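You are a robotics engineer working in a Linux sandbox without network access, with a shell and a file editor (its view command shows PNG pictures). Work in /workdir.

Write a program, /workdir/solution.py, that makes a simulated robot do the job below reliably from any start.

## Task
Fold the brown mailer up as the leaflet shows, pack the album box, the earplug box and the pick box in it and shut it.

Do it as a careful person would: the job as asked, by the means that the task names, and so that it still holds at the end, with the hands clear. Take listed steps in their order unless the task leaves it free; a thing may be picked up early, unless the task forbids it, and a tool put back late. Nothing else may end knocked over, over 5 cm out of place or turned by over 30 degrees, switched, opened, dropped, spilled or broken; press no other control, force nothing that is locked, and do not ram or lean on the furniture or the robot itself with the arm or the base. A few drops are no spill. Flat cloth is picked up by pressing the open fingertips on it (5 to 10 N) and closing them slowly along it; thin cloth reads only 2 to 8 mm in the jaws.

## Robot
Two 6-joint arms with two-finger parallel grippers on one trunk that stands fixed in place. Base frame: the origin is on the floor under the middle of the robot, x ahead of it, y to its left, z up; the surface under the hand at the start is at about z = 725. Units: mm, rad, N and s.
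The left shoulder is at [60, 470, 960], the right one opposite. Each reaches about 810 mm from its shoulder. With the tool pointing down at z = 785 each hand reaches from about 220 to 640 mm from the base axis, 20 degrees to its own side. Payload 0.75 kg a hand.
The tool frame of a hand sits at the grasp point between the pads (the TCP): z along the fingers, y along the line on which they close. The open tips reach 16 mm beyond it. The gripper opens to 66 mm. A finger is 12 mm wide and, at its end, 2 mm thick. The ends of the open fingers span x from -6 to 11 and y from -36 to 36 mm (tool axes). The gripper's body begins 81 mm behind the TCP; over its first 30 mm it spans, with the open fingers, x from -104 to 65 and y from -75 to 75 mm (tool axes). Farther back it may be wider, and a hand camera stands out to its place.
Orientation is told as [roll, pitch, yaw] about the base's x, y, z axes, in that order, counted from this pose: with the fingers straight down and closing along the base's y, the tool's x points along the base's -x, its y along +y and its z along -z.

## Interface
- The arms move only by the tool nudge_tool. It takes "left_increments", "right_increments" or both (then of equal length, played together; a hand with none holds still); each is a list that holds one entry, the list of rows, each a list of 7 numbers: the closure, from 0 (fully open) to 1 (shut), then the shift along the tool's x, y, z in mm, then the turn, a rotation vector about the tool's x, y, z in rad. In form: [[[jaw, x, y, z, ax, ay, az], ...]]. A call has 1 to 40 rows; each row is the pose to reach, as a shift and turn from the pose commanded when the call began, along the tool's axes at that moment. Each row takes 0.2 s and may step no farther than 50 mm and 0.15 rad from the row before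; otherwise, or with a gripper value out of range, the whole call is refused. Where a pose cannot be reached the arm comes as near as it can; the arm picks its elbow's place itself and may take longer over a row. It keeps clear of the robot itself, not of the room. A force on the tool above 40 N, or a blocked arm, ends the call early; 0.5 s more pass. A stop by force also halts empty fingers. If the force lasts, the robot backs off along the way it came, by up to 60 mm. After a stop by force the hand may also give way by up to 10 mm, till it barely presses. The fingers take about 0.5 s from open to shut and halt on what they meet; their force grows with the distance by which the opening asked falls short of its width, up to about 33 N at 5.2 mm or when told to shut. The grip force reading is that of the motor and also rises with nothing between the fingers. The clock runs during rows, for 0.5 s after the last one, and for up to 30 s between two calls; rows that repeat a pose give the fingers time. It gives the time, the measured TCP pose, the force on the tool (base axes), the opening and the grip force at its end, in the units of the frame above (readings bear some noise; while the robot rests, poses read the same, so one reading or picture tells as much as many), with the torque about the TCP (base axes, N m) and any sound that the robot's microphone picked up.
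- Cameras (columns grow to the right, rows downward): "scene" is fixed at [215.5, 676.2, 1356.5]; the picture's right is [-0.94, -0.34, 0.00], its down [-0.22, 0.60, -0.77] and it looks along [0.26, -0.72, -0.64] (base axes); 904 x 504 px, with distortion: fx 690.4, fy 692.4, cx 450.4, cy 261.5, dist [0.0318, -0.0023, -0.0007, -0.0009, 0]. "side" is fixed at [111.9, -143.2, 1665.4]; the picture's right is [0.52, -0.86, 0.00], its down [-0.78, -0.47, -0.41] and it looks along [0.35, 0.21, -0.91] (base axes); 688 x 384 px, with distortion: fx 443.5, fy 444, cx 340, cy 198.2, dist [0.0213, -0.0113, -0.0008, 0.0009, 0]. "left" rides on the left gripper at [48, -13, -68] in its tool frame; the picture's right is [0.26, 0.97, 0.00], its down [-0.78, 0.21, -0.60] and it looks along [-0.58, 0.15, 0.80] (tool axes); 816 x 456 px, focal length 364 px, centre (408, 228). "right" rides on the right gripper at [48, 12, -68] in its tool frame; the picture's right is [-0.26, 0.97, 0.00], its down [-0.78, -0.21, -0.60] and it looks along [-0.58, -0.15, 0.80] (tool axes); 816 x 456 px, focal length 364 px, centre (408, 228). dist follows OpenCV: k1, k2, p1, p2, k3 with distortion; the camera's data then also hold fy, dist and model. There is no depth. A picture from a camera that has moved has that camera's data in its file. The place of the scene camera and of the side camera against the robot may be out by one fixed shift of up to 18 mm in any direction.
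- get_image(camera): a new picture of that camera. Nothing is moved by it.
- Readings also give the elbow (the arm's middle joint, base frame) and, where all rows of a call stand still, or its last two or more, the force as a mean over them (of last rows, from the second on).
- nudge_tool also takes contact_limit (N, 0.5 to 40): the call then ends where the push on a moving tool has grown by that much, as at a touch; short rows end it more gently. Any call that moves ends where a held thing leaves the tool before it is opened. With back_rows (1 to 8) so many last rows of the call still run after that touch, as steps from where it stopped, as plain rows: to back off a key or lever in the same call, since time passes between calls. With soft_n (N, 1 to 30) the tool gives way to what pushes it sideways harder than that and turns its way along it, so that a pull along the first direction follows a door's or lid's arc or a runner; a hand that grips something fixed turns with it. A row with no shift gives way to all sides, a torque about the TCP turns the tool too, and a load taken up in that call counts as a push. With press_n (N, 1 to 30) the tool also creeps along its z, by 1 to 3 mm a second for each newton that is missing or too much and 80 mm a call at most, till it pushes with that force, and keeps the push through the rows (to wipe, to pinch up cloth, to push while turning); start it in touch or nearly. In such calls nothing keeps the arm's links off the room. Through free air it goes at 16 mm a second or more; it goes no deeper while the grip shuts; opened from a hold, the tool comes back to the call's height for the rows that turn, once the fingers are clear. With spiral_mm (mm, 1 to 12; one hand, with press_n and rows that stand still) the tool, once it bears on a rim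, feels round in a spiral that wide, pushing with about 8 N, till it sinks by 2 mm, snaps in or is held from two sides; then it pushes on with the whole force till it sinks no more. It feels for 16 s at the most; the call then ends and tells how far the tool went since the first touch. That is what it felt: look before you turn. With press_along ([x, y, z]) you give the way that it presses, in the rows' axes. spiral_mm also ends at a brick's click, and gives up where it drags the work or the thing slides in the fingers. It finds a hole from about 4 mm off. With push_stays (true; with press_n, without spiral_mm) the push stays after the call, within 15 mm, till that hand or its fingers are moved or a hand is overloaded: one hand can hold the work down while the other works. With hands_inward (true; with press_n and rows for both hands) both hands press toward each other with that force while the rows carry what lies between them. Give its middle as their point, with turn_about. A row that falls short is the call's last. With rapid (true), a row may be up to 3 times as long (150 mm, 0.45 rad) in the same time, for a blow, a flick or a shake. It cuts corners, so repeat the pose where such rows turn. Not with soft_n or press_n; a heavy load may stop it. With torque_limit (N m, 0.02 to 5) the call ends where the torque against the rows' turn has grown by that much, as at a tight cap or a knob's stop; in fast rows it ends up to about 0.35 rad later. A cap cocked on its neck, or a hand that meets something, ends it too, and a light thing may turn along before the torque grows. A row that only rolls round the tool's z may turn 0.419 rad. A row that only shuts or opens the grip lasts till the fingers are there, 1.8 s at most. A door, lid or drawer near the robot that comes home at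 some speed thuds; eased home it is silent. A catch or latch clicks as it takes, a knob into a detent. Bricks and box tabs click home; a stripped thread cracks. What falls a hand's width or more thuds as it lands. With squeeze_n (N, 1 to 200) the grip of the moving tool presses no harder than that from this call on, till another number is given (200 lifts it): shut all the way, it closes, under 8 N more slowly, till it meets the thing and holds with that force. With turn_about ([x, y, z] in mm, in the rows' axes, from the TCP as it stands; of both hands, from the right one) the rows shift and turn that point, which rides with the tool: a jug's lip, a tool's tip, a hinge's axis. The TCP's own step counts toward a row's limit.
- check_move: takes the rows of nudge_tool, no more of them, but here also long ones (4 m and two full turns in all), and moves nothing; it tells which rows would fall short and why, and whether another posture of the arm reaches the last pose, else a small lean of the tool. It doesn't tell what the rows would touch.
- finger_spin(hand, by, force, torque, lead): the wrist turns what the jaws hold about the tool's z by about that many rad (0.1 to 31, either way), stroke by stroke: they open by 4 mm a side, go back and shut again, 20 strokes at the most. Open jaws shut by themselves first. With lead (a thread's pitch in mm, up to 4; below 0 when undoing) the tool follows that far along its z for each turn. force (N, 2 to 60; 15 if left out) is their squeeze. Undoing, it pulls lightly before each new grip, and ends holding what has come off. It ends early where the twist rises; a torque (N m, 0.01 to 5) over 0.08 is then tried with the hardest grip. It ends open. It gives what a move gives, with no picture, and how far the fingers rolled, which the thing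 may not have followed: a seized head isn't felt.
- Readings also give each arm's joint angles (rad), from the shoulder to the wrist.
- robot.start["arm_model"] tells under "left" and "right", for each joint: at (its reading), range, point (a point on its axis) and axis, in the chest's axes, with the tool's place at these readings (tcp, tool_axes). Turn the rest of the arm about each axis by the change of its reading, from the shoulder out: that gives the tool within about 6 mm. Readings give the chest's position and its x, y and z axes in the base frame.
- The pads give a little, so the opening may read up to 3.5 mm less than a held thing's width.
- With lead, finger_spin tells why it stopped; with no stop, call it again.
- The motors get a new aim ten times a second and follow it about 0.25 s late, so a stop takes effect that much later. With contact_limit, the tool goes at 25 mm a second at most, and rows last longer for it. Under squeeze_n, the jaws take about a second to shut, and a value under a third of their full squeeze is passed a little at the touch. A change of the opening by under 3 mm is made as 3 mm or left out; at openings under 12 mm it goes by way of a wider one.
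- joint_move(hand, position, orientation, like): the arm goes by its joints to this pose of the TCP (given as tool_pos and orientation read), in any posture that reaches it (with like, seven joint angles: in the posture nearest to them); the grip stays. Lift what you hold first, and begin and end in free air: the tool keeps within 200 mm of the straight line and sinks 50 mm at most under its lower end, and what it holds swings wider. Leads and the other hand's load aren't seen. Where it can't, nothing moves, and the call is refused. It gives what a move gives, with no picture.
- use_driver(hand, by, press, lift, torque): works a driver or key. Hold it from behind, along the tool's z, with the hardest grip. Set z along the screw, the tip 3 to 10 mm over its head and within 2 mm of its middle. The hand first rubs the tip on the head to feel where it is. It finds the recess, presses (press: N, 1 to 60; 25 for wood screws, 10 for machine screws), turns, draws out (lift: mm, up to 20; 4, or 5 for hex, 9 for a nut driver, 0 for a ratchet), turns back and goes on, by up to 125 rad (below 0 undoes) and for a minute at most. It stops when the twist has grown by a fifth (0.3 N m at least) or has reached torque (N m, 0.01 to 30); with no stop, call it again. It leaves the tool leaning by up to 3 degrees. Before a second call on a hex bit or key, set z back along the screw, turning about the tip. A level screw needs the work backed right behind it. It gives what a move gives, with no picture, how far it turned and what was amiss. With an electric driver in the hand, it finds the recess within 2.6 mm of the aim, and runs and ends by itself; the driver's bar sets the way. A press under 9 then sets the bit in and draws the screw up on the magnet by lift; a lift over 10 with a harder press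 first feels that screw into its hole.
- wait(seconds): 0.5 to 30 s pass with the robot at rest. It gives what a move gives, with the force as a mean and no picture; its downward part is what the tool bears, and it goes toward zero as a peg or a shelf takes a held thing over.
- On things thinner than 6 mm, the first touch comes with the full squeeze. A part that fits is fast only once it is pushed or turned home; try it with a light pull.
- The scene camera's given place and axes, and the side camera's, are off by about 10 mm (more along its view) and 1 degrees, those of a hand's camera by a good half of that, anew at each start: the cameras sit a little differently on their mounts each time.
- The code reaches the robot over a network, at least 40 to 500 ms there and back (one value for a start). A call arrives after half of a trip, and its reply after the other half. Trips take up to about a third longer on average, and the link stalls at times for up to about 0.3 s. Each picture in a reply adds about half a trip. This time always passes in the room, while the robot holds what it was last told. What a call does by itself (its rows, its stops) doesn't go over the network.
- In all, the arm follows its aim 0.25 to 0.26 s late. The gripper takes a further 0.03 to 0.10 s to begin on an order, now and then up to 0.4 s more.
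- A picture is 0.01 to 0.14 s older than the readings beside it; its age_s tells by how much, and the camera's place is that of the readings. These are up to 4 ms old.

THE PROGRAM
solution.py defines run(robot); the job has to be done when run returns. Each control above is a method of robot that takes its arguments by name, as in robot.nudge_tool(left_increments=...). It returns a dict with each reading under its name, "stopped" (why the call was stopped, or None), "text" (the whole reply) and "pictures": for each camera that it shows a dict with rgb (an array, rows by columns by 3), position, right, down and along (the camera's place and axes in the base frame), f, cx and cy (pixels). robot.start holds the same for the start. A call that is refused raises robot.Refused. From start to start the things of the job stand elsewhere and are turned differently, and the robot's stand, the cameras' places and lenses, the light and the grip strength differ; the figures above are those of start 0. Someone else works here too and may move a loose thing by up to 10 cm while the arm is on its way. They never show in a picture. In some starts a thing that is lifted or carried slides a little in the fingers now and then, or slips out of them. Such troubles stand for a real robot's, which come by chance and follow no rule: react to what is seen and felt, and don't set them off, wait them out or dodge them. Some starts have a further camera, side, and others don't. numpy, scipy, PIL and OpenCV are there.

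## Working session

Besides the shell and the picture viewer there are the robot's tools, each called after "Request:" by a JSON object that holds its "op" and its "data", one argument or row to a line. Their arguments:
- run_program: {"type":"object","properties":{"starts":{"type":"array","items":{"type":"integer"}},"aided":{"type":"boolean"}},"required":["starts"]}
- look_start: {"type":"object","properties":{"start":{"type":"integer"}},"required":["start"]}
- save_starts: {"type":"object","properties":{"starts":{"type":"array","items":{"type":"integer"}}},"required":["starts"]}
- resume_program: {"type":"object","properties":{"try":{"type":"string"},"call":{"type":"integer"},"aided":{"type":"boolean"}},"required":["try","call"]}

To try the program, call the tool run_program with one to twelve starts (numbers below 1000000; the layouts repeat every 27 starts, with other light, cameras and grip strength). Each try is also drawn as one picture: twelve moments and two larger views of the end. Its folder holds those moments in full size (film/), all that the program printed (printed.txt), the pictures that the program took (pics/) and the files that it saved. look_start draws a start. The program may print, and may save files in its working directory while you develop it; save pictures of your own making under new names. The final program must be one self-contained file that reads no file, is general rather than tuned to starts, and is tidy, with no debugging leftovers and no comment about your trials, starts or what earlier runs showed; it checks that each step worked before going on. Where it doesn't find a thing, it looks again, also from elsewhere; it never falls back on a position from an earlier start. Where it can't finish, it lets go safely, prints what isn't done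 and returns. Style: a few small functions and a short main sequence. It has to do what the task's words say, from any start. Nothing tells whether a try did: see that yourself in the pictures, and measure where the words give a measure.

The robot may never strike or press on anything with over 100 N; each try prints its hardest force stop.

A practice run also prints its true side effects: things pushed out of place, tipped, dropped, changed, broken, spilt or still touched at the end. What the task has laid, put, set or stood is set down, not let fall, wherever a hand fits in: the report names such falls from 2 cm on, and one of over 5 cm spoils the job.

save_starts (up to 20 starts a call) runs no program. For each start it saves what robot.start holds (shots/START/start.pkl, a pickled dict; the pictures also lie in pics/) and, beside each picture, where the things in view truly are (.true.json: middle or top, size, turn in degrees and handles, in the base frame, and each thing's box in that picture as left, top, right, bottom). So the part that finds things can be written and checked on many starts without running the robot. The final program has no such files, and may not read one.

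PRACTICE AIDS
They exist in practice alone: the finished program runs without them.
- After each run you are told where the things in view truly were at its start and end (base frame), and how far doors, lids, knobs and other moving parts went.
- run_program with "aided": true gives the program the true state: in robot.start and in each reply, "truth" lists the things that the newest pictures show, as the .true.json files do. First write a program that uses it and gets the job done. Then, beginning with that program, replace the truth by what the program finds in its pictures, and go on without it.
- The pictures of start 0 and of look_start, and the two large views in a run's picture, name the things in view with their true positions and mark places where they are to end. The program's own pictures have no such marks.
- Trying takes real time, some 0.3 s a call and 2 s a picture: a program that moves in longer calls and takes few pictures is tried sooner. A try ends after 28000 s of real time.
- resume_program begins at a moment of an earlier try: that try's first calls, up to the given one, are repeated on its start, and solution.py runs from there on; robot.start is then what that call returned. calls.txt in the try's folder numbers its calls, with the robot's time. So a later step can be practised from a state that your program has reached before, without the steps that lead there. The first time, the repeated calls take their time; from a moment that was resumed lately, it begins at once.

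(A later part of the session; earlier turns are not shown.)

```bash
cd /workdir && cat s2/d_vision.py s2/e_find.py
```

```text
# ---------------------------------------------------------------- pictures

HAND_CAMERA = {hand: (np.array([47.6, -12.7 * s, -67.5]),
                      np.array([[0.256 * s, 0.967, 0], [-0.776, 0.2055 * s, -0.5965], [-0.5765, 0.1527 * s, 0.8027]]))
               for hand, s in SIDE.items()}


# Each thing's hue against the table's white and its tolerance (degrees), and the saturation that tells it from the table.
TINTS = {"mailer": (58, 15, 0.15), "earplug": (182, 18, 0.25), "pick": (84, 11, 0.36), "album": (-61, 22, 0.22)}
CELL = 4
PLAN = np.stack([*np.mgrid[100:740:CELL, -560:560:CELL], np.full((160, 280), TABLE_Z)], -1)


def ramp(x, low, high):
    return np.clip((x - low) / (high - low), 0, 1)


def against_table(image):
    """Hue, saturation and brightness, measured against the palest neutral surface in the picture."""
    logs, light = np.log(image + 2), image.mean(2)
    red, yellow = logs[..., 0] - logs[..., 1], logs[..., 1] - logs[..., 2]
    warmth = red + yellow
    pale = (abs(warmth - 0.15) < 0.3) & (abs(red - 0.4 * warmth) < 0.1) & (image.max(2) < 250)
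    pale[0, 0] = True
    pale &= light >= 0.65 * np.percentile(light[pale], 95)
    pale &= warmth <= np.percentile(warmth[pale], 15) + 0.12
    red, yellow = red - np.median(red[pale]), yellow - np.median(yellow[pale])
    return np.degrees(np.arctan2(yellow, red)), np.hypot(red, yellow), light / np.median(light[pale])


class View:
    """A picture, with its camera's place c and axes R (rows: right, down, along)."""

    def __init__(self, picture, arm=None, mount=None):
        self.arm, self.smooth = arm, cv2.GaussianBlur(picture["rgb"].astype(np.float32), (0, 0), 0.8) + 1
        self.focal = np.array([picture["f"], picture.get("fy", picture["f"])])
        self.centre, self.dist = np.array([picture["cx"], picture["cy"]]), np.array(picture.get("dist", np.zeros(5)))
        self.c, self.R = mount or (np.array(picture["position"], float), np.array([picture[k] for k in ("right", "down", "along")]))
        self.hue, self.saturation, self.light = against_table(self.smooth)
        self.table = ramp(self.saturation, 0.21, 0.09) * ramp(self.light, 0.45, 0.65)
        if arm:
            self.q = arm.q.copy()
            self.place(arm.errors)

    def place(self, errors):
        p, R = true_pose(self.arm.hand, self.q, errors)
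        offset, axes = HAND_CAMERA[self.arm.hand]
        self.c, self.R = p + R @ (offset + errors[8:11]), axes @ rotmat(errors[11:14]) @ R.T

    def project(self, points):
        local = (points - self.c) @ self.R.T
        depth = np.maximum(local[..., 2], 5.0)
        x, y = local[..., 0] / depth, local[..., 1] / depth
        if self.dist.any():
            k1, k2, p1, p2, k3 = self.dist
            r2 = np.minimum(x * x + y * y, 2.0)
            gain = 1 + r2 * (k1 + r2 * (k2 + r2 * k3))
            x, y = x * gain + 2 * p1 * x * y + p2 * (r2 + 2 * x * x), y * gain + p1 * (r2 + 2 * y * y) + 2 * p2 * x * y
        return np.stack([x, y], -1) * self.focal + self.centre

    def sees(self, pixels, margin=3):
        return np.all((pixels > margin) & (pixels < np.array(self.smooth.shape[1::-1]) - margin), axis=-1)

    def sample(self, image, pixels):
        return cv2.remap(image, pixels.astype(np.float32), None, cv2.INTER_LINEAR)

    def likeness(self, name):
        """How much each pixel looks like that thing, from 0 to 1."""
        hue, tolerance, saturation = TINTS[name]
        astray = abs((self.hue - hue + 180) % 360 - 180)
        return ramp(astray, 1.3 * tolerance, tolerance) * ramp(self.saturation, 0.6 * saturation, 1.4 * saturation) * ramp(self.light, 0.12, 0.2)

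    def focus(self, name):
        """Sets the evidence: for each pixel, how much it looks like that thing and how much like what may lie behind it."""
        thing, behind = self.likeness(name), self.table
        if name in BOXES:
            thing = cv2.morphologyEx(thing, cv2.MORPH_CLOSE, np.ones((7, 7) if self.arm else (3, 3)))
            thing = np.maximum(thing, cv2.erode(binary_fill_holes(thing > 0.5).astype(np.float32), np.ones((3, 3))))
            behind = np.max([behind, *(self.likeness(other) for other in TINTS if other != name)], axis=0)
        self.evidence = np.dstack([thing, np.minimum(behind, 1 - thing)]).astype(np.float32)

    def from_above(self, image, height=0):
        """An image of this view, laid on the plan of the table."""
        points = PLAN + (0, 0, height)
        return self.sample(image, self.project(points)) * ((points - self.c) @ self.R[2] > 20)


def look(body, camera):
    arm = next((arm for arm in body.arms if arm.hand == camera), None)
    return View(body.robot.get_image(camera=camera)["pictures"][camera], arm, body.cameras.get(camera))


def look_round(body, *arms):
    return [look(body, camera) for camera in [*body.cameras, *(arm.hand for arm in arms)]]


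# ---------------------------------------------------------------- calibration on the flat blank

def rim_samples(polygon, step=5):
    points, outward = [], []
    for a, b in zip(polygon, np.roll(polygon, -1, 0)):
        length = np.linalg.norm(b - a)
        if length > 7 and max(a[0], b[0]) > -119 or length > 30:
            for t in np.linspace(2.5 / length, 1 - 2.5 / length, int(length / step) + 1):
                points.append([*(a + t * (b - a)), 0])
                outward.append([(a - b)[1] / length, (b - a)[0] / length, 0])
    return np.array(points), np.array(outward)


RIM, RIM_OUT = rim_samples(OUTLINE)
ERROR_SPREAD = np.array([0.02, 0.015, 0.015, 0.04, 0.04, 0.04, 0.001, 0.002, 4, 4, 8, 0.008, 0.008, 0.008])


def blank_edges(view, pose, radius):
    """Finds the blank's rim within radius pixels of where it is expected: its points, normals and places in the picture."""
    out = RIM_OUT @ rz(pose[3]).T
    own = RIM + np.outer(((view.c - placed(pose, RIM)) * out).sum(1) < 0, [0, 0, CARD])
    points = placed(pose, own)
    expected = view.project(points)
    along = view.project(points + np.cross(out, [0, 0, 1])) - expected
    normal = along[:, ::-1] * [-1, 1] / (np.linalg.norm(along, axis=1)[:, None] + 1e-9)
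    normal *= np.sign(((view.project(points + out) - expected) * normal).sum(1))[:, None]
    steps = np.arange(-radius - 7, radius + 7.01, 0.5)
    colour = view.sample(view.smooth, expected[:, None] + steps[:, None] * normal[:, None]) + 1
    rise, inner, outer = colour[:, 16:-12, 2] - colour[:, 12:-16, 2], colour[:, :-28], colour[:, 24:-4]
    browner = np.log(inner[..., 0] / inner[..., 2] * outer[..., 2] / outer[..., 0]) > 0.2
    score = rise * (browner & (inner[..., 0] > 0.4 * outer[..., 0]) & (outer[..., 2] > inner[..., 2])) * np.exp(-0.5 * (steps[14:-14] / radius) ** 2)
    i, j = np.arange(len(own)), np.clip(score.argmax(1), 1, rise.shape[1] - 2)
    fine = np.clip(0.5 * (rise[i, j - 1] - rise[i, j + 1]) / np.minimum(rise[i, j - 1] - 2 * rise[i, j] + rise[i, j + 1], -1e-3), -1, 1)
    found = expected + normal * (steps[14:-14][j] + 0.5 * fine)[:, None]
    good = (score[i, j] > 8) & view.sees(expected) & view.sees(found) & ((points - view.c) @ view.R[2] > 20)
    return own[good], normal[good], found[good]


def edge_misses(view, pose, edges):
    own, normal, found = edges
    return ((view.project(placed(pose, own)) - found) * normal).sum(1)


def match_blank(view, pose, radii):
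    """Shifts the view's camera till the blank's rim fits the picture, and returns the rim as found."""
    for radius in radii:
        edges, c, R = blank_edges(view, pose, radius), view.c, view.R

        def misses(x):
            view.c, view.R = c + x[3:], R @ rotmat(x[:3] / 300)
            return np.r_[edge_misses(view, pose, edges), x * 0.02]
        miss = misses(least_squares(misses, np.zeros(6), loss="cauchy", f_scale=max(radius / 6, 0.5), max_nfev=20).x)
    return tuple(e[abs(miss[:-6]) < 1.2] for e in edges)


def lowest_tip(arm, errors):
    p, R = true_pose(arm.hand, arm.q, errors)
    return p[2] + TIP * R[2, 2] + min(-R[2, 0], 9 * R[2, 0]) - (arm.width / 2 + 1) * abs(R[2, 1])


def calibrate(body, sightings, touching=()):
    """Fits the arms' errors and the blank's pose to the rims that the hands saw and to the hands that touch it; returns the misfit."""
    def unpack(x):
        pose = np.array([*(body.mailer[:2] + x[:2]), TABLE_Z + x[2], body.mailer[3] + x[3] / 200])
        return pose, dict(zip(body.arms, x[4:].reshape(2, -1) * ERROR_SPREAD))

    def misses(x):
        pose, errors = unpack(x)
        for view, _ in sightings:
            view.place(errors[view.arm])
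        gaps = [(lowest_tip(arm, errors[arm]) - TABLE_Z - CARD) / 0.1 for arm in touching]
        return np.concatenate([x[4:], x[:4] / [20, 20, 0.5, 20], gaps, *(0.5 * edge_misses(view, pose, edges) for view, edges in sightings)])
    x = np.r_[np.zeros(4), np.ravel([arm.errors / ERROR_SPREAD for arm in body.arms])]
    for loss in ("linear", "soft_l1"):
        x = least_squares(misses, x, loss=loss, f_scale=2, max_nfev=8).x
    misfit = 2 * np.sqrt(np.mean(misses(x)[len(x):] ** 2))
    body.mailer, errors = unpack(x)
    for arm in body.arms:
        q = arm.joints(arm.goal)
        arm.errors = errors[arm]
        arm.goal = arm.step_at(q, arm.goal.width)._replace(push=arm.goal.push)
    return misfit


# ---------------------------------------------------------------- finding things

def box_outline(name):
    return mirrored([(-1, 1), (1, 1)]) * BOXES[name][:2] / 2


def on_plan(pose, outline):
    """The cells of the plan that an outline covers."""
    corners = (placed(pose, np.c_[outline, np.zeros(len(outline))])[:, :2] - PLAN[0, 0, :2]) / CELL
    return cv2.fillPoly(np.zeros(PLAN.shape[:2], np.uint8), [np.round(corners[:, ::-1] * 8).astype(np.int32)], 1, shift=3)


def spot(views, name, region=1):
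    """The rough pose of the flat blank or of a box, or None where it is not seen."""
    outline, height = (OUTLINE, CARD) if name == "mailer" else (box_outline(name), BOXES[name][2])
    thing = np.max([view.from_above(view.likeness(name), height) for view in views], axis=0) * region
    table = np.max([view.from_above(view.table, height) for view in views], axis=0)
    evidence = (thing - 0.5 * table * (1 - thing)).astype(np.float32)
    size, best = int(np.linalg.norm(outline, axis=1).max() / CELL) + 1, (0.25, None)
    for yaw in np.radians(np.arange(-180, 180, 4) if name == "mailer" else np.arange(-90, 90, 5)):
        corners = outline @ rz(yaw)[:2, :2].T / CELL + size
        shape = cv2.fillPoly(np.zeros((2 * size + 1,) * 2, np.float32), [np.round(corners[:, ::-1] * 8).astype(np.int32)], 1, shift=3)
        score = cv2.filter2D(evidence, -1, shape / shape.sum(), borderType=cv2.BORDER_CONSTANT)
        if score.max() > best[0]:
            best = score.max(), np.array([*PLAN[np.unravel_index(score.argmax(), score.shape)], yaw])
    return best[1]


def table_middle(views):
    """The y of the table's middle; each edge is judged only from above the table, where nothing under it shows."""
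    y, covered = PLAN[0, :, 1], 0
    for view in views:
        top = np.max([view.table, *(view.likeness(name) * (view.light > 0.45) for name in TINTS)], axis=0)
        covered = np.maximum(covered, view.from_above(top) * ((y - view.c[1]) * np.sign(y) > -80))
    share = (covered[(abs(PLAN[:, 0, 0] - 370) < 100)] > 0.5).mean(0)
    return max(y[abs(y) < 200], key=lambda middle: share @ np.interp(abs(y - middle) - TABLE_HALF, (-2, 2, 40, 42), (1, -1, -1, 0)))


# ---------------------------------------------------------------- fitting a shape to its outline in the pictures

def silhouette(view, solids):
    mask = np.zeros(view.hue.shape, np.uint8)
    for solid in solids:
        cv2.fillConvexPoly(mask, cv2.convexHull(np.int32(view.project(solid) * 8)), 1, shift=3)
    return mask


def covered(views, solids):
    """How many pixels of the thing these prisms cover, and how many of its background."""
    return sum(view.evidence[silhouette(view, solids) > 0].sum(0) for view in views)


def edge_samples(solids):
    """Points along all edges of the prisms, each as two corners' numbers and its share of the way between them."""
    first, samples = 0, []
    for solid in solids:
        n = len(solid) // 2
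        for i, j in [pair for k in range(n) for pair in ((k, (k + 1) % n), (n + k, n + (k + 1) % n), (k, n + k))]:
            count = int(np.linalg.norm(solid[i] - solid[j]) / 5)
            samples += [(first + i, first + j, (k + 0.5) / count) for k in range(count)]
        first += len(solid)
    i, j, t = np.array(samples).T
    return i.astype(int), j.astype(int), t[:, None]


def points_at(solids, samples, ahead=0.0):
    corners, (i, j, t) = np.vstack(solids), samples
    return corners[i] + (t + ahead) * (corners[j] - corners[i])


def outline_in(view, solids, samples, reach):
    """Finds the thing's outline within reach (mm) of that of the prisms: the samples' numbers, the normals and the places."""
    points, mask = points_at(solids, samples), silhouette(view, solids).astype(np.float32)
    pixels = view.project(points)
    along = view.project(points_at(solids, samples, 0.02)) - pixels
    normal = along[:, ::-1] * [-1, 1] / (np.linalg.norm(along, axis=1)[:, None] + 1e-9)
    outward = np.diff(view.sample(mask, pixels[:, None] + normal[:, None] * [[1.5], [-1.5]]))
    depth = (points - view.c) @ view.R[2]
    index = np.flatnonzero((abs(outward[:, 0]) > 0.9) & view.sees(pixels) & (depth > 20))
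    if not len(index):
        return index, normal[index], pixels[index]
    pixels, normal, radius = pixels[index], (normal * np.sign(outward))[index], np.maximum(reach * view.focal[0] / depth[index, None], 2)
    steps = np.arange(-int(radius.max()) - 4, int(radius.max()) + 5)
    profile = view.sample(view.evidence, pixels[:, None] + steps[:, None] * normal[:, None]) @ np.float32([1, -1])
    inside, outside = profile[:, :-7] + profile[:, 1:-6] + profile[:, 2:-5], profile[:, 5:-2] + profile[:, 6:-1] + profile[:, 7:]
    before, after, steps = profile[:, 3:-4], profile[:, 4:-3], steps[3:-4]
    score = np.minimum(inside, -outside) * (before > 0) * (after <= 0) * np.exp(-0.5 * (steps / radius) ** 2) * (abs(steps) <= radius + 1)
    i, j = np.arange(len(index)), score.argmax(1)
    found = pixels + normal * (steps[j] + before[i, j] / np.maximum(before - after, 1e-3)[i, j])[:, None]
    good = score[i, j] > 0.9
    return index[good], normal[good], found[good]


def fit(views, name, shape, guess, spread, trials=()):
    """Fits a shape, a function from parameters to prisms, to a thing; returns the parameters and the share of it that agrees.

    Each of the trials is a list of changes of the parameters, of which the one that covers the thing best is taken first.
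    """
    for view in views:
        view.focus(name)
    x, samples = np.array(guess, float), edge_samples(shape(guess))
    for changes in trials:
        x = max(x + changes, key=lambda y: covered(views, shape(y)) @ [1, -1] - 45 * np.linalg.norm((y - guess) / spread))
    guess = x
    for reach in (14, 8, 4, 2.5):
        solids, scale = shape(x), reach / 2.5
        outlines = [outline_in(view, solids, samples, reach) for view in views]

        def misses(y):
            points = points_at(shape(y), samples)
            miss = np.concatenate([((view.project(points[index]) - found) * normal).sum(1) for view, (index, normal, found) in zip(views, outlines)])
            return np.r_[(y - guess) / spread, 0.7 * np.sign(miss) * np.sqrt(np.log1p((miss / scale) ** 2))]
        x = least_squares(misses, x, x_scale=spread, max_nfev=8).x
    thing, background = covered(views, shape(x))
    return x, thing / (thing + background + 50)


def varied(count, index, changes):
    return np.outer(changes, np.eye(count)[index])


def table_pose(x):
    return np.array([x[0], x[1], TABLE_Z, np.radians(x[2])])


def box_solid(name):
    return prism(box_outline(name), BOXES[name][2])


def fit_box(views, name, pose):
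    """The exact pose of a box that lies at about this pose, or None."""
    trials = [varied(3, 2, range(-90, 90, 15)), varied(3, 0, range(-24, 25, 6)), varied(3, 1, range(-24, 25, 6))] * 2
    x, share = fit(views, name, lambda x: [placed(table_pose(x), box_solid(name))], [*pose[:2], np.degrees(pose[3])], np.array([30, 30, 90]), trials)
    return table_pose(x) if share > 0.5 else None


def fit_mailer(body, views, creases, wide=False):
    """Fits the mailer's pose and its loose creases, trying all angles for those named; returns the share of it that agrees."""
    free = [crease for crease in PANELS if crease in creases or crease in body.angles and crease not in body.fast]

    def shape(x):
        angles = {**body.angles, **dict(zip(free, np.minimum(x[3:], 100)))}
        return [placed(table_pose(x), folded(angles, panel, solid)) for panel, solid in SOLIDS.items()]
    guess = np.array([*body.mailer[:2], np.degrees(body.mailer[3]), *(body.angles.get(crease, 0) for crease in free)])
    trials = [varied(len(guess), 3 + free.index(crease), range(-96, 97, 8)) for crease in creases]
    if {"back", "lid"} <= set(free):
        back, lid = (varied(len(guess), 3 + free.index(crease), range(-24, 25, 6)) for crease in ("back", "lid"))
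        trials = [back, back - lid, *trials]
    if wide:
        shifts = np.pad(np.mgrid[-90:91:30, -90:91:30, -30:31:15].reshape(3, -1).T, ((0, 0), (0, len(free))))
        trials = [shifts, *trials, shifts / 4, *trials]
    x, share = fit(views, "mailer", shape, guess, np.r_[10, 10, 4, [10] * len(free)] * (5 if wide else 1), trials)
    return share, table_pose(x), dict(zip(free, np.minimum(x[3:], 100)))


def inspect(body, lookers, creases=()):
    """Looks where the mailer is and how its creases stand."""
    views = look_round(body, *lookers)
    fits = [fit_mailer(body, views, creases)]
    if fits[0][0] < 0.95:
        fits.append(fit_mailer(body, views, creases, wide=True))
    share, pose, angles = max(fits, key=lambda found: found[0])
    if share < 0.91:
        raise Failed("the mailer does not look as it should")
    body.mailer = pose
    body.angles.update(angles)
```

```bash
cd /workdir && sed -n 1,380p s2/f_ops.py
```

```text
# ---------------------------------------------------------------- waypoints

FLAT, NONE = CARD + 0.2, (0, 0, 0)
FOLDING_SITE, PACKING_SITE = np.array([[362.0, 0, TABLE_Z, 0], [377.0, 0, TABLE_Z, 0]])


def at(pose, point, axes, width, finger=0, push=NONE):
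    """The waypoint that puts a fingertip (+1 or -1 along the tool's y; 0: between them) on a point of a thing's frame."""
    R = rz(pose[3]) @ axes
    return Step(placed(pose, point) - R @ [4, finger * width / 2, 0], R, float(width), rz(pose[3]) @ push)


def way(arm, point, axes, width=0, finger=0, push=NONE):
    """A waypoint in the mailer's frame, told as for the left hand and mirrored for the right one."""
    flip, (yaw, lean, toward) = np.array([1, arm.side, 1]), axes
    return at(arm.body.mailer, flip * point, tool(yaw * arm.side, lean, toward * arm.side), width, finger * arm.side, flip * push)


def off(arm, step, u=0, v=0, z=0):
    """A waypoint without its push, shifted along the mailer's axes, v toward the arm's own side."""
    return step._replace(p=step.p + rz(arm.body.mailer[3]) @ (u, v * arm.side, z), push=np.zeros(3))


OVERVIEWS = [(330, 290, 990), (330, 150, 990), (440, 330, 960)]


def overview(arm, place=OVERVIEWS[0]):
    """A waypoint high over the arm's own side of the table."""
    return Step(np.multiply(place, [1.0, arm.side, 1.0]), tool(0, 20, 0), 66.0)


def over_mailer(arm, point, axes):
    """A waypoint for a look at the mailer, kept away from the trunk however the mailer lies."""
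    x, y, z, turn = arm.body.mailer
    yaw, lean, toward = axes
    return at(np.array([max(x, 300), y, z, np.clip(turn, -0.2, 0.2)]), np.multiply(point, [1, arm.side, 1]), tool(yaw * arm.side, lean, toward * arm.side), 66)


def retire(*arms, u=-20):
    """Takes hands to where they are out of the way and look at the mailer."""
    arms[0].body.travel({arm: over_mailer(arm, (u, 185, 165), (-90, 6, 90)) for arm in arms})


def back_off(arm):
    """Lets go, draws the hand back and up, and settles where it is commanded to be."""
    opened = arm.goal._replace(width=min(arm.width + 14, 66.0), push=np.zeros(3))
    drawn = opened._replace(p=opened.p - 55 * opened.R[:, 2] * (opened.p[2] < TABLE_Z + 160))
    raised = drawn._replace(p=np.maximum(drawn.p, (0, -np.inf, TABLE_Z + 140)) + (0, 40 * arm.side, 0))
    arm.move([opened], 200, hold=2)
    arm.move([drawn, raised], 100)
    arm.body.jump(arm, raised)


def let_off(body):
    """Gets both hands clear after a mishap."""
    for arm in body.arms:
        try:
            back_off(arm)
        except (Stopped, body.robot.Refused) as problem:
            print(f"The {arm.hand} hand did not get clear: {problem}")


def pinch(arm, thing, least, most, squeeze=200):
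    """Shuts the fingers on a panel; one that springs about between them can end the move early."""
    shut = arm.goal._replace(width=0.0)
    try:
        arm.move([shut], 80, hold=3, squeeze_n=squeeze)
    except Stopped:
        arm.move([shut], 80, hold=3)
    if not (least < arm.width < most and arm.grip > 9):
        raise Lost(f"the {thing} is not in the {arm.hand} hand")


# ---------------------------------------------------------------- holding the blank down

def press(arms, spot, axes, width, push, turn=0.0):
    """Sets the open fingertips on the flat card; turn (degrees) swivels both hands the same way."""
    def on(arm, v, z, force=NONE):
        return way(arm, (spot[0], spot[1] + v, z), np.add(axes, (turn * arm.side, 0, turn * arm.side)), width, push=force)
    body = arms[0].body
    body.travel({arm: on(arm, 45, 95) for arm in arms})
    body.move({arm: [on(arm, 0, 35), on(arm, 0, 9)] for arm in arms}, 200, free=True)
    body.move({arm: [on(arm, 0, FLAT), on(arm, 0, FLAT, push)] for arm in arms}, 50)


def press_back(body, force=8):
    press(body.arms, (92, 84), (-90, 25, 90), 38, (0, 0, -force), -np.degrees(body.mailer[3]))
    return body.arms


def press_side(*arms, force=18):
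    press(arms, (0, 144), (-90, 38, 90), 62, (0, 0, -force))


def press_sides(body):
    """Bears on both side walls, or on the farther one if the other is too near the trunk; returns the arms that do."""
    near, far = sorted(body.arms, key=lambda arm: way(arm, (0, 250, 0), NONE).p[0])
    arms = body.arms if way(near, (0, 250, 0), NONE).p[0] > 255 else [far]
    press_side(*arms, force=8)
    return arms


def let_go(*arms):
    arms[0].body.move({arm: [off(arm, arm.goal), off(arm, arm.goal, z=30), off(arm, arm.goal, v=45, z=92)] for arm in arms}, 180, rest=False)


def drag(arms, goal):
    """Slides the mailer to another pose under the hands that bear on it, and lets go."""
    body, paths = arms[0].body, {}
    start, poses = body.mailer, np.linspace(body.mailer, goal, 6)
    for arm in arms:
        own = rz(start[3]).T @ (arm.goal.p - start[:3])
        places = [placed(pose, own) for pose in poses]
        paths[arm] = [Step(p, rz(pose[3] - start[3]) @ arm.goal.R, arm.goal.width, 3.5 * d / max(np.linalg.norm(d), 1) - (0, 0, 6))
                      for pose, p, d in zip(poses, places, np.gradient(places, axis=0))]
    body.move(paths, 60, hold=2, rest=False)
    body.mailer = goal
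    let_go(*arms)


# ---------------------------------------------------------------- front and back wall

END = {"front": -1, "back": 1}


def prise_ear(arm, holder, wall):
    """Pushes a fingertip against the rim of a flat ear and swings the ear up by it, so that it stays a little raised."""
    u, rim, radius, axes = 82 * END[wall], 124.7, 44.7, (0, 25, 90)

    def on_rim(angle, force, down=0):
        c, s = np.cos(np.radians(angle)), np.sin(np.radians(angle))
        return way(arm, (u, rim - radius + radius * c + s, CARD / 2 + radius * s - c), axes, 40, 1, (0, -force * c, -force * s - down))
    press([holder], (u, 30), (-90, 25, 90), 46, (0, -4, -17))
    arm.travel(way(arm, (u, rim + 20, 60), axes, 40, 1))
    arm.move([way(arm, (u, rim + 7, z), axes, 40, 1) for z in (30, 6)], 200, free=True)
    arm.move([way(arm, (u, rim + 6, 1), axes, 40, 1, (0, 0, f)) for f in (0, -3)] + [on_rim(0, 0, 3), on_rim(0, 10, 3)], 30, rest=False)
    arm.move([on_rim(0, 10), on_rim(3, 10), on_rim(7, 10)], 3, rest=False)
    arm.move([on_rim(a, 10 - a / 15) for a in (12, 20, 30, 40, 57)], 22, rest=False)
    arm.move([off(arm, arm.goal), off(arm, arm.goal, v=25, z=8), off(arm, arm.goal, v=35, z=50)], 120, rest=False)
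    let_go(holder)
    arm.body.angles[wall + " ear", arm.side] = 24


def under_wall(arm, wall, angle):
    """The lower finger under the end of the front or back wall."""
    spot = 104 * END[wall], np.interp(angle, (0, 30, 60, 90), (77, 73, 68, 62))
    place, push = face({wall: angle}, wall, spot, np.interp(angle, (0, 15, 40), (0, 3.3, 2.6)))
    if wall == "front":
        axes = np.clip(angle - 20, 0, 75), np.interp(angle, (0, 90, 130), (53, 55, 42)), 90
    else:
        axes = -np.clip(angle - 50, 0, 25), np.interp(angle, (0, 30), (53, 60)), 90
    return way(arm, place, axes, 60, 1, push + (0, np.interp(angle, (0, 20, 60), (-4, -2, 0)), 0))


def raise_wall(arm, holder, wall):
    """Slides a finger under the raised ear and swings the wall up."""
    def low(v, z, push=NONE):
        return way(arm, (104 * END[wall], v, z), (0, 53, 90), 60, 1, push)
    if wall == "back":
        top, rest = 80, 35
        press([holder], (-24, 25), (-90, 25, 90), 46, (0, -1, -16))
    else:
        top, rest = 104, 52
        press([holder], (6, 53), (-180, 0, 0), 48, (0, 0, -20))
    arm.travel(low(150, 50))
    arm.move([low(142, 25), low(142, 7)], 150, free=True)
    arm.move([low(110, 5.5), low(90, 5, (0, -1, 0)), under_wall(arm, wall, 5)], 45, rest=False)
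    arm.move([under_wall(arm, wall, a) for a in np.linspace(8, top, 24)], 50, hold=4, rest=False)
    arm.move([off(arm, under_wall(arm, wall, a)) for a in np.linspace(top - 7, rest - 8, 5)], 100)
    arm.move([off(arm, arm.goal, v=65, z=10), off(arm, arm.goal, v=95, z=40)], 150)
    let_go(holder)
    arm.body.angles[wall] = rest


def swing_lid(arm):
    """Swings the back wall over by the far end of the lid."""
    def behind(angle, force):
        place, push = face({"back": angle}, "tuck", (232, 52), force)
        return way(arm, place, (-np.clip(angle + 25, 55, 95), 60, 90), 40, 1, push)
    start = arm.body.angles["back"] - 5
    first, last = behind(start, 0), behind(66, 0)
    arm.travel(off(arm, first, -70, 130, 50))
    arm.move([off(arm, first, v=50), first], 200, free=True)
    arm.move([behind(a, 0.7) for a in np.linspace(start + 2, 135, 9)], 130, hold=6, rest=False)
    arm.move([behind(a, 0) for a in np.linspace(135, 66, 6)] + [off(arm, last, v=95), off(arm, last, -70, 140)], 200)
    arm.body.angles.update(back=66, lid=3)


# For each wall: its angle, the fingertips' distance from its crease and their v, the tool's axes, and the push.
OVERFOLD = {
    "back": [(55, 82, 64, (0, 60, 61), 0), (75, 88, 62, (0, 60, 57), 1), (100, 102, 44, (0, 55, 46), 1.5), (122, 88, 22, (0, 45, 35), 2.5),
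             (135, 66, 12, (0, 35, 30), 4), (145, 60, 10, (0, 30, 30), 7), (155, 60, 10, (0, 28, 30), 11), (165, 60, 10, (0, 26, 30), 15)],
    "front": [(31, 73, 10, (180, 2, 180), 0), (44, 63, 10, (180, 6, 180), 1), (62, 59, 10, (180, 10, 180), 1.5),
              (80, 58, 10, (180, 14, 180), 2), (100, 58, 10, (180, 17, 180), 2.5), (122, 59, 10, (180, 20, 180), 3),
              (135, 59, 10, (180, 22, 180), 4), (141, 59, 10, (180, 23, 180), 5), (146, 59, 10, (180, 24, 180), 7), (151, 59, 10, (180, 25, 180), 9)]}


def on_wall(arm, wall, angle, r, v, axes, force):
    place, push = face({wall: angle}, wall, ((49 + r) * END[wall], v), force)
    return way(arm, place, axes, push=push)


def overfold(arm, wall):
    """Presses a wall far beyond upright, so that it springs back to about upright."""
    path = [on_wall(arm, wall, *row) for row in OVERFOLD[wall]]
    if wall == "back":
        way_in = [off(arm, path[0], *shift) for shift in ((-20, 140, 50), (0, 100, 35), (0, 50, 8))]
        way_out = [off(arm, path[1], *shift) for shift in ((0, 110, 45), (-30, 150, 50))]
    else:
        way_in = [off(arm, path[0], *shift) for shift in ((0, 60, 110), (0, 0, 60))]
        way_out = [off(arm, path[2], *shift) for shift in ((-5, 10, 45), (-5, 120, 80))]
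    arm.travel(way_in[0])
    arm.move([*way_in[1:], path[0]], 200, free=True)
    arm.move(path[1:-3], 80, rest=False)
    arm.move(path[-3:], 15, hold=15, rest=False)
    arm.move([off(arm, step) for step in path[:1 if wall == "front" else 0:-1]] + way_out, 140)
    rest, ears = (89, -28) if wall == "back" else (85, -5)
    arm.body.angles.update({wall: rest, (wall + " ear", 1): ears, (wall + " ear", -1): ears})


def stand_back(arm, angle):
    """Pushes the back wall upright again."""
    def behind(back, toward, force):
        place, push = face({"back": back, "lid": 4}, "lid", (131, 62), force)
        return way(arm, place, (0, 60, toward), push=push)
    path = [behind(64, 54, 0), behind(78, 50, 0.5), behind(angle, 46, 1)]
    aside = [off(arm, path[0], -45, 185, 25), off(arm, path[0], v=120, z=25)]
    arm.travel(aside[0])
    arm.move([aside[1], off(arm, path[0], v=40), path[0]], 200)
    arm.move(path[1:], 80, hold=10, rest=False)
    arm.move([off(arm, path[1]), off(arm, path[0], v=30), *aside[::-1]], 150)
    arm.body.angles["back"] = 85


# ---------------------------------------------------------------- ears and side walls

def on_front(arm, z, width, push=0):
    return way(arm, (-50.5, 36 + 0.6 * (z - 50), z), (-90, 33, 90), width, push=(0, 0, -push))


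def grip_front(arm):
    """Takes the front wall between the fingers, sets the mailer right by it, and bears down on it."""
    arm.travel(off(arm, on_front(arm, 105, 50), v=40, z=15))
    arm.move([on_front(arm, z, 50) for z in (105, 50)], 200, free=True)
    pinch(arm, "front wall", 1, 6)
    arm.body.mailer, arm.body.angles["front"] = PACKING_SITE, 90
    arm.move([on_front(arm, 50, 0), on_front(arm, 50, 0, 12)], 40)


def leave_front(arm):
    held = off(arm, arm.goal)
    opened = held._replace(width=30.0)
    arm.move([held])
    arm.move([opened, opened._replace(width=31.0), off(arm, opened, v=36, z=60), off(arm, opened, v=80, z=80)], 150)


def on_ear(arm, wall, angle, force=0.0):
    ear = wall + " ear", 1
    if wall == "front":
        place, push = face({wall: 90, ear: angle}, ear, (-80, 114), force)
        return way(arm, place - (np.interp(angle, (0, 60, 135), (6, 5, 0)), 0, 0), (5, 56, 98), push=push)
    place, push = face({wall: 86 + 5.5 * force * np.cos(np.radians(angle)), ear: angle}, ear, (73, 114), force)
    return way(arm, place + (np.interp(angle, (0, 60, 135), (4, 3, 0)), 0, 0), (-60, 60, np.interp(angle, (0, 90), (95, 110))), push=push)


def fold_ear(arm, wall):
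    first, last = on_ear(arm, wall, -68), on_ear(arm, wall, 70)
    arm.travel(off(arm, first, v=100, z=50))
    arm.move([off(arm, first, v=45, z=10), first], 200, free=True)
    arm.move([on_ear(arm, wall, a, 2) for a in np.linspace(-40, 139 + 3 * END[wall], 14)], 50, hold=12, rest=False)
    arm.move([on_ear(arm, wall, a) for a in (120, 95)] + [last, off(arm, last, v=55, z=20), off(arm, last, v=120, z=55)], 130)
    arm.body.angles[wall + " ear", arm.side] = 75


def side_angles(outer, rolled, side=1):
    top = min(0.75 * rolled, 90)
    return {("outer", side): outer, ("top", side): top, ("inner", side): rolled - top}


def under_side(arm, angle, force=0.0):
    place, push = face(side_angles(angle, min(angle, 12) * force), ("inner", 1), (-15, 208), force)
    return way(arm, place, (0, 53, 90), 56, 1, push)


def raise_side(arm, holder):
    """The holder lifts the mailer, so that a finger gets under the side wall's end; that finger swings the wall up."""
    def low(v, z):
        return way(arm, (-15, v, z), (0, 53, 90), 56, 1)
    body, held = arm.body, holder.goal
    tilt = rz(body.mailer[3]) @ rx(np.radians(6) * arm.side) @ rz(-body.mailer[3])
    arm.travel(low(250, 70))
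    body.move({holder: [off(holder, held), off(holder, held, z=16)._replace(R=tilt @ held.R)], arm: [low(250, 50), low(250, 7)]}, 150)
    arm.move([low(208, 6.5)])
    body.move({holder: [off(holder, held), held], arm: [under_side(arm, a) for a in (6, 10)]}, 60, rest=False)
    arm.move([under_side(arm, a, 1) for a in np.linspace(20, 88, 8)], rest=False)
    arm.move([under_side(arm, a) for a in (70, 45)] + [off(arm, under_side(arm, 45), 0, v, z) for v, z in ((55, 0), (60, 65))], 200)
    body.angles.update(side_angles(42, 0, arm.side))


def leaning(out, back):
    """The axes of a hand that closes along v and leans to its own side and toward the robot by these angles."""
    R = rx(-np.radians(out)) @ ry(-np.radians(back))
    lean, toward = np.degrees(np.arccos(R[2, 2])), np.degrees(np.arctan2(R[1, 2], R[0, 2]))
    return np.degrees(rotvec((tool(0, lean, toward) @ DOWN).T @ R)[2]), lean, toward


def rolling(arm, outer, rolled, force=2.0):
    """One finger on the inner wall; the hand twists so that the other one ends outside of the outer wall."""
    spot = np.interp(rolled, (30, 110), (0, 10)), np.interp(rolled, (10, 70, 110, 160), (208, 200, 200, 204))
    place, push = face(side_angles(outer, rolled), ("inner", 1), spot, force)
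    out = np.interp(rolled, (0, 12, 45, 90, 135, 180), (56, 48, 30, 18, 10, 2))
    width = np.clip((90 - place[1]) / np.cos(np.radians(out)), 0, 64) + np.interp(rolled, (60, 90, 150), (64, 6, 0))
    yaw, lean, toward = leaning(out, np.interp(rolled, (0, 45, 80, 110), (0, 5, 14, 20)))
    return way(arm, place, (yaw - np.interp(rolled, (0, 12, 50), (90, 120, 180)), lean, toward), min(width, 64), 1, push)


def astride(arm, z, width, v=80, push=0):
    return way(arm, (12, v, z), (-180, 19, 180), width, push=(0, 0, -push))


def roll_side(arm):
    """Stands the side wall up, rolls it over the ears and squeezes it flat."""
    first = rolling(arm, 34, 0, 0)
    arm.travel(off(arm, first, v=70, z=85))
    arm.move([off(arm, first, v=60, z=15), off(arm, first, v=35, z=-5), first], 200)
    arm.move([rolling(arm, *row) for row in [(50, 3), (70, 10), (90, 12)]], 90, rest=False)
    arm.move([rolling(arm, 90, a) for a in (30, 45, 60, 75, 90)], 90, rest=False)
    arm.move([rolling(arm, 90, a) for a in (105, 120, 135, 150)] + [astride(arm, 15, 38, 66)], 60, rest=False)
    arm.move([astride(arm, 16, 24, 73), astride(arm, 18, 9), astride(arm, 18, 0)], 25, hold=3, squeeze_n=200)
    if not ("click" in arm.body.heard or seat(arm)):
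        raise Failed(f"the {arm.hand} wall did not lock")
    locked = {"front": 90, "back": 90, ("front ear", arm.side): 90, ("back ear", arm.side): 90, **side_angles(90, 180, arm.side)}
    arm.body.angles.update(locked)
    arm.body.fast.update(locked)


def seat(arm):
    """Slides the fingers down the rolled wall; tells whether its tab clicked into the slot."""
    for squeeze in (11, 14, 17):
        arm.move([astride(arm, 18, 13)], 200)
        arm.move([astride(arm, 18, 0)], 200, hold=3, squeeze_n=squeeze)
        heard = arm.body.heard
        arm.move([astride(arm, 16, 0, push=10), astride(arm, 8, 0, push=10 + squeeze)], 20, hold=3)
        if "click" in heard + arm.body.heard:
            return True
    return False


def leave_side(arm):
    held = off(arm, arm.goal)
    opened = held._replace(width=30.0)
    arm.move([held, off(arm, opened, z=2)], squeeze_n=200)
    arm.move([off(arm, opened, -26, 0, 76), off(arm, opened, -34, 50, 102)], 200)


def open_lid(arm):
    """Bends the lid back, out of the way of the hands."""
    def inside(angle, force=0.0):
        place, push = face({"back": 89, "lid": angle}, "lid", (190, 50), -force)
        return way(arm, place, (-90, 55, 158), push=push)
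    first = inside(22)
    arm.travel(off(arm, first, -40, 90))
    arm.move([off(arm, first, -25, 30), first], 200)
    arm.move([inside(a, 1) for a in np.linspace(5, -62, 6)], 80, hold=8, rest=False)
    arm.move([inside(a) for a in np.linspace(-62, 0, 4)] + [off(arm, first, -30, 110)], 150)
    arm.body.angles["lid"] = -27


# ---------------------------------------------------------------- the lid

WING = "wing", 1
WINGS_IN = {("wing", side): (72, 115) for side in SIDE.values()}
# A hold on a flap: the flap, the spot on it, the bearing from which the hand comes, and which finger is inside.
WING_HOLD, DRIVING_HOLD, TUCK_HOLD = (WING, (176, 114), 30, -1), (WING, (179, 107), 20, -1), ("tuck", (254, 54), 72, 1)


def on_side(arm, z, width, push=0):
    return way(arm, (-17 - 0.4 * (z - 58), 80, z), (-180, 25, 180), width, push=(0, 0, -push))
```

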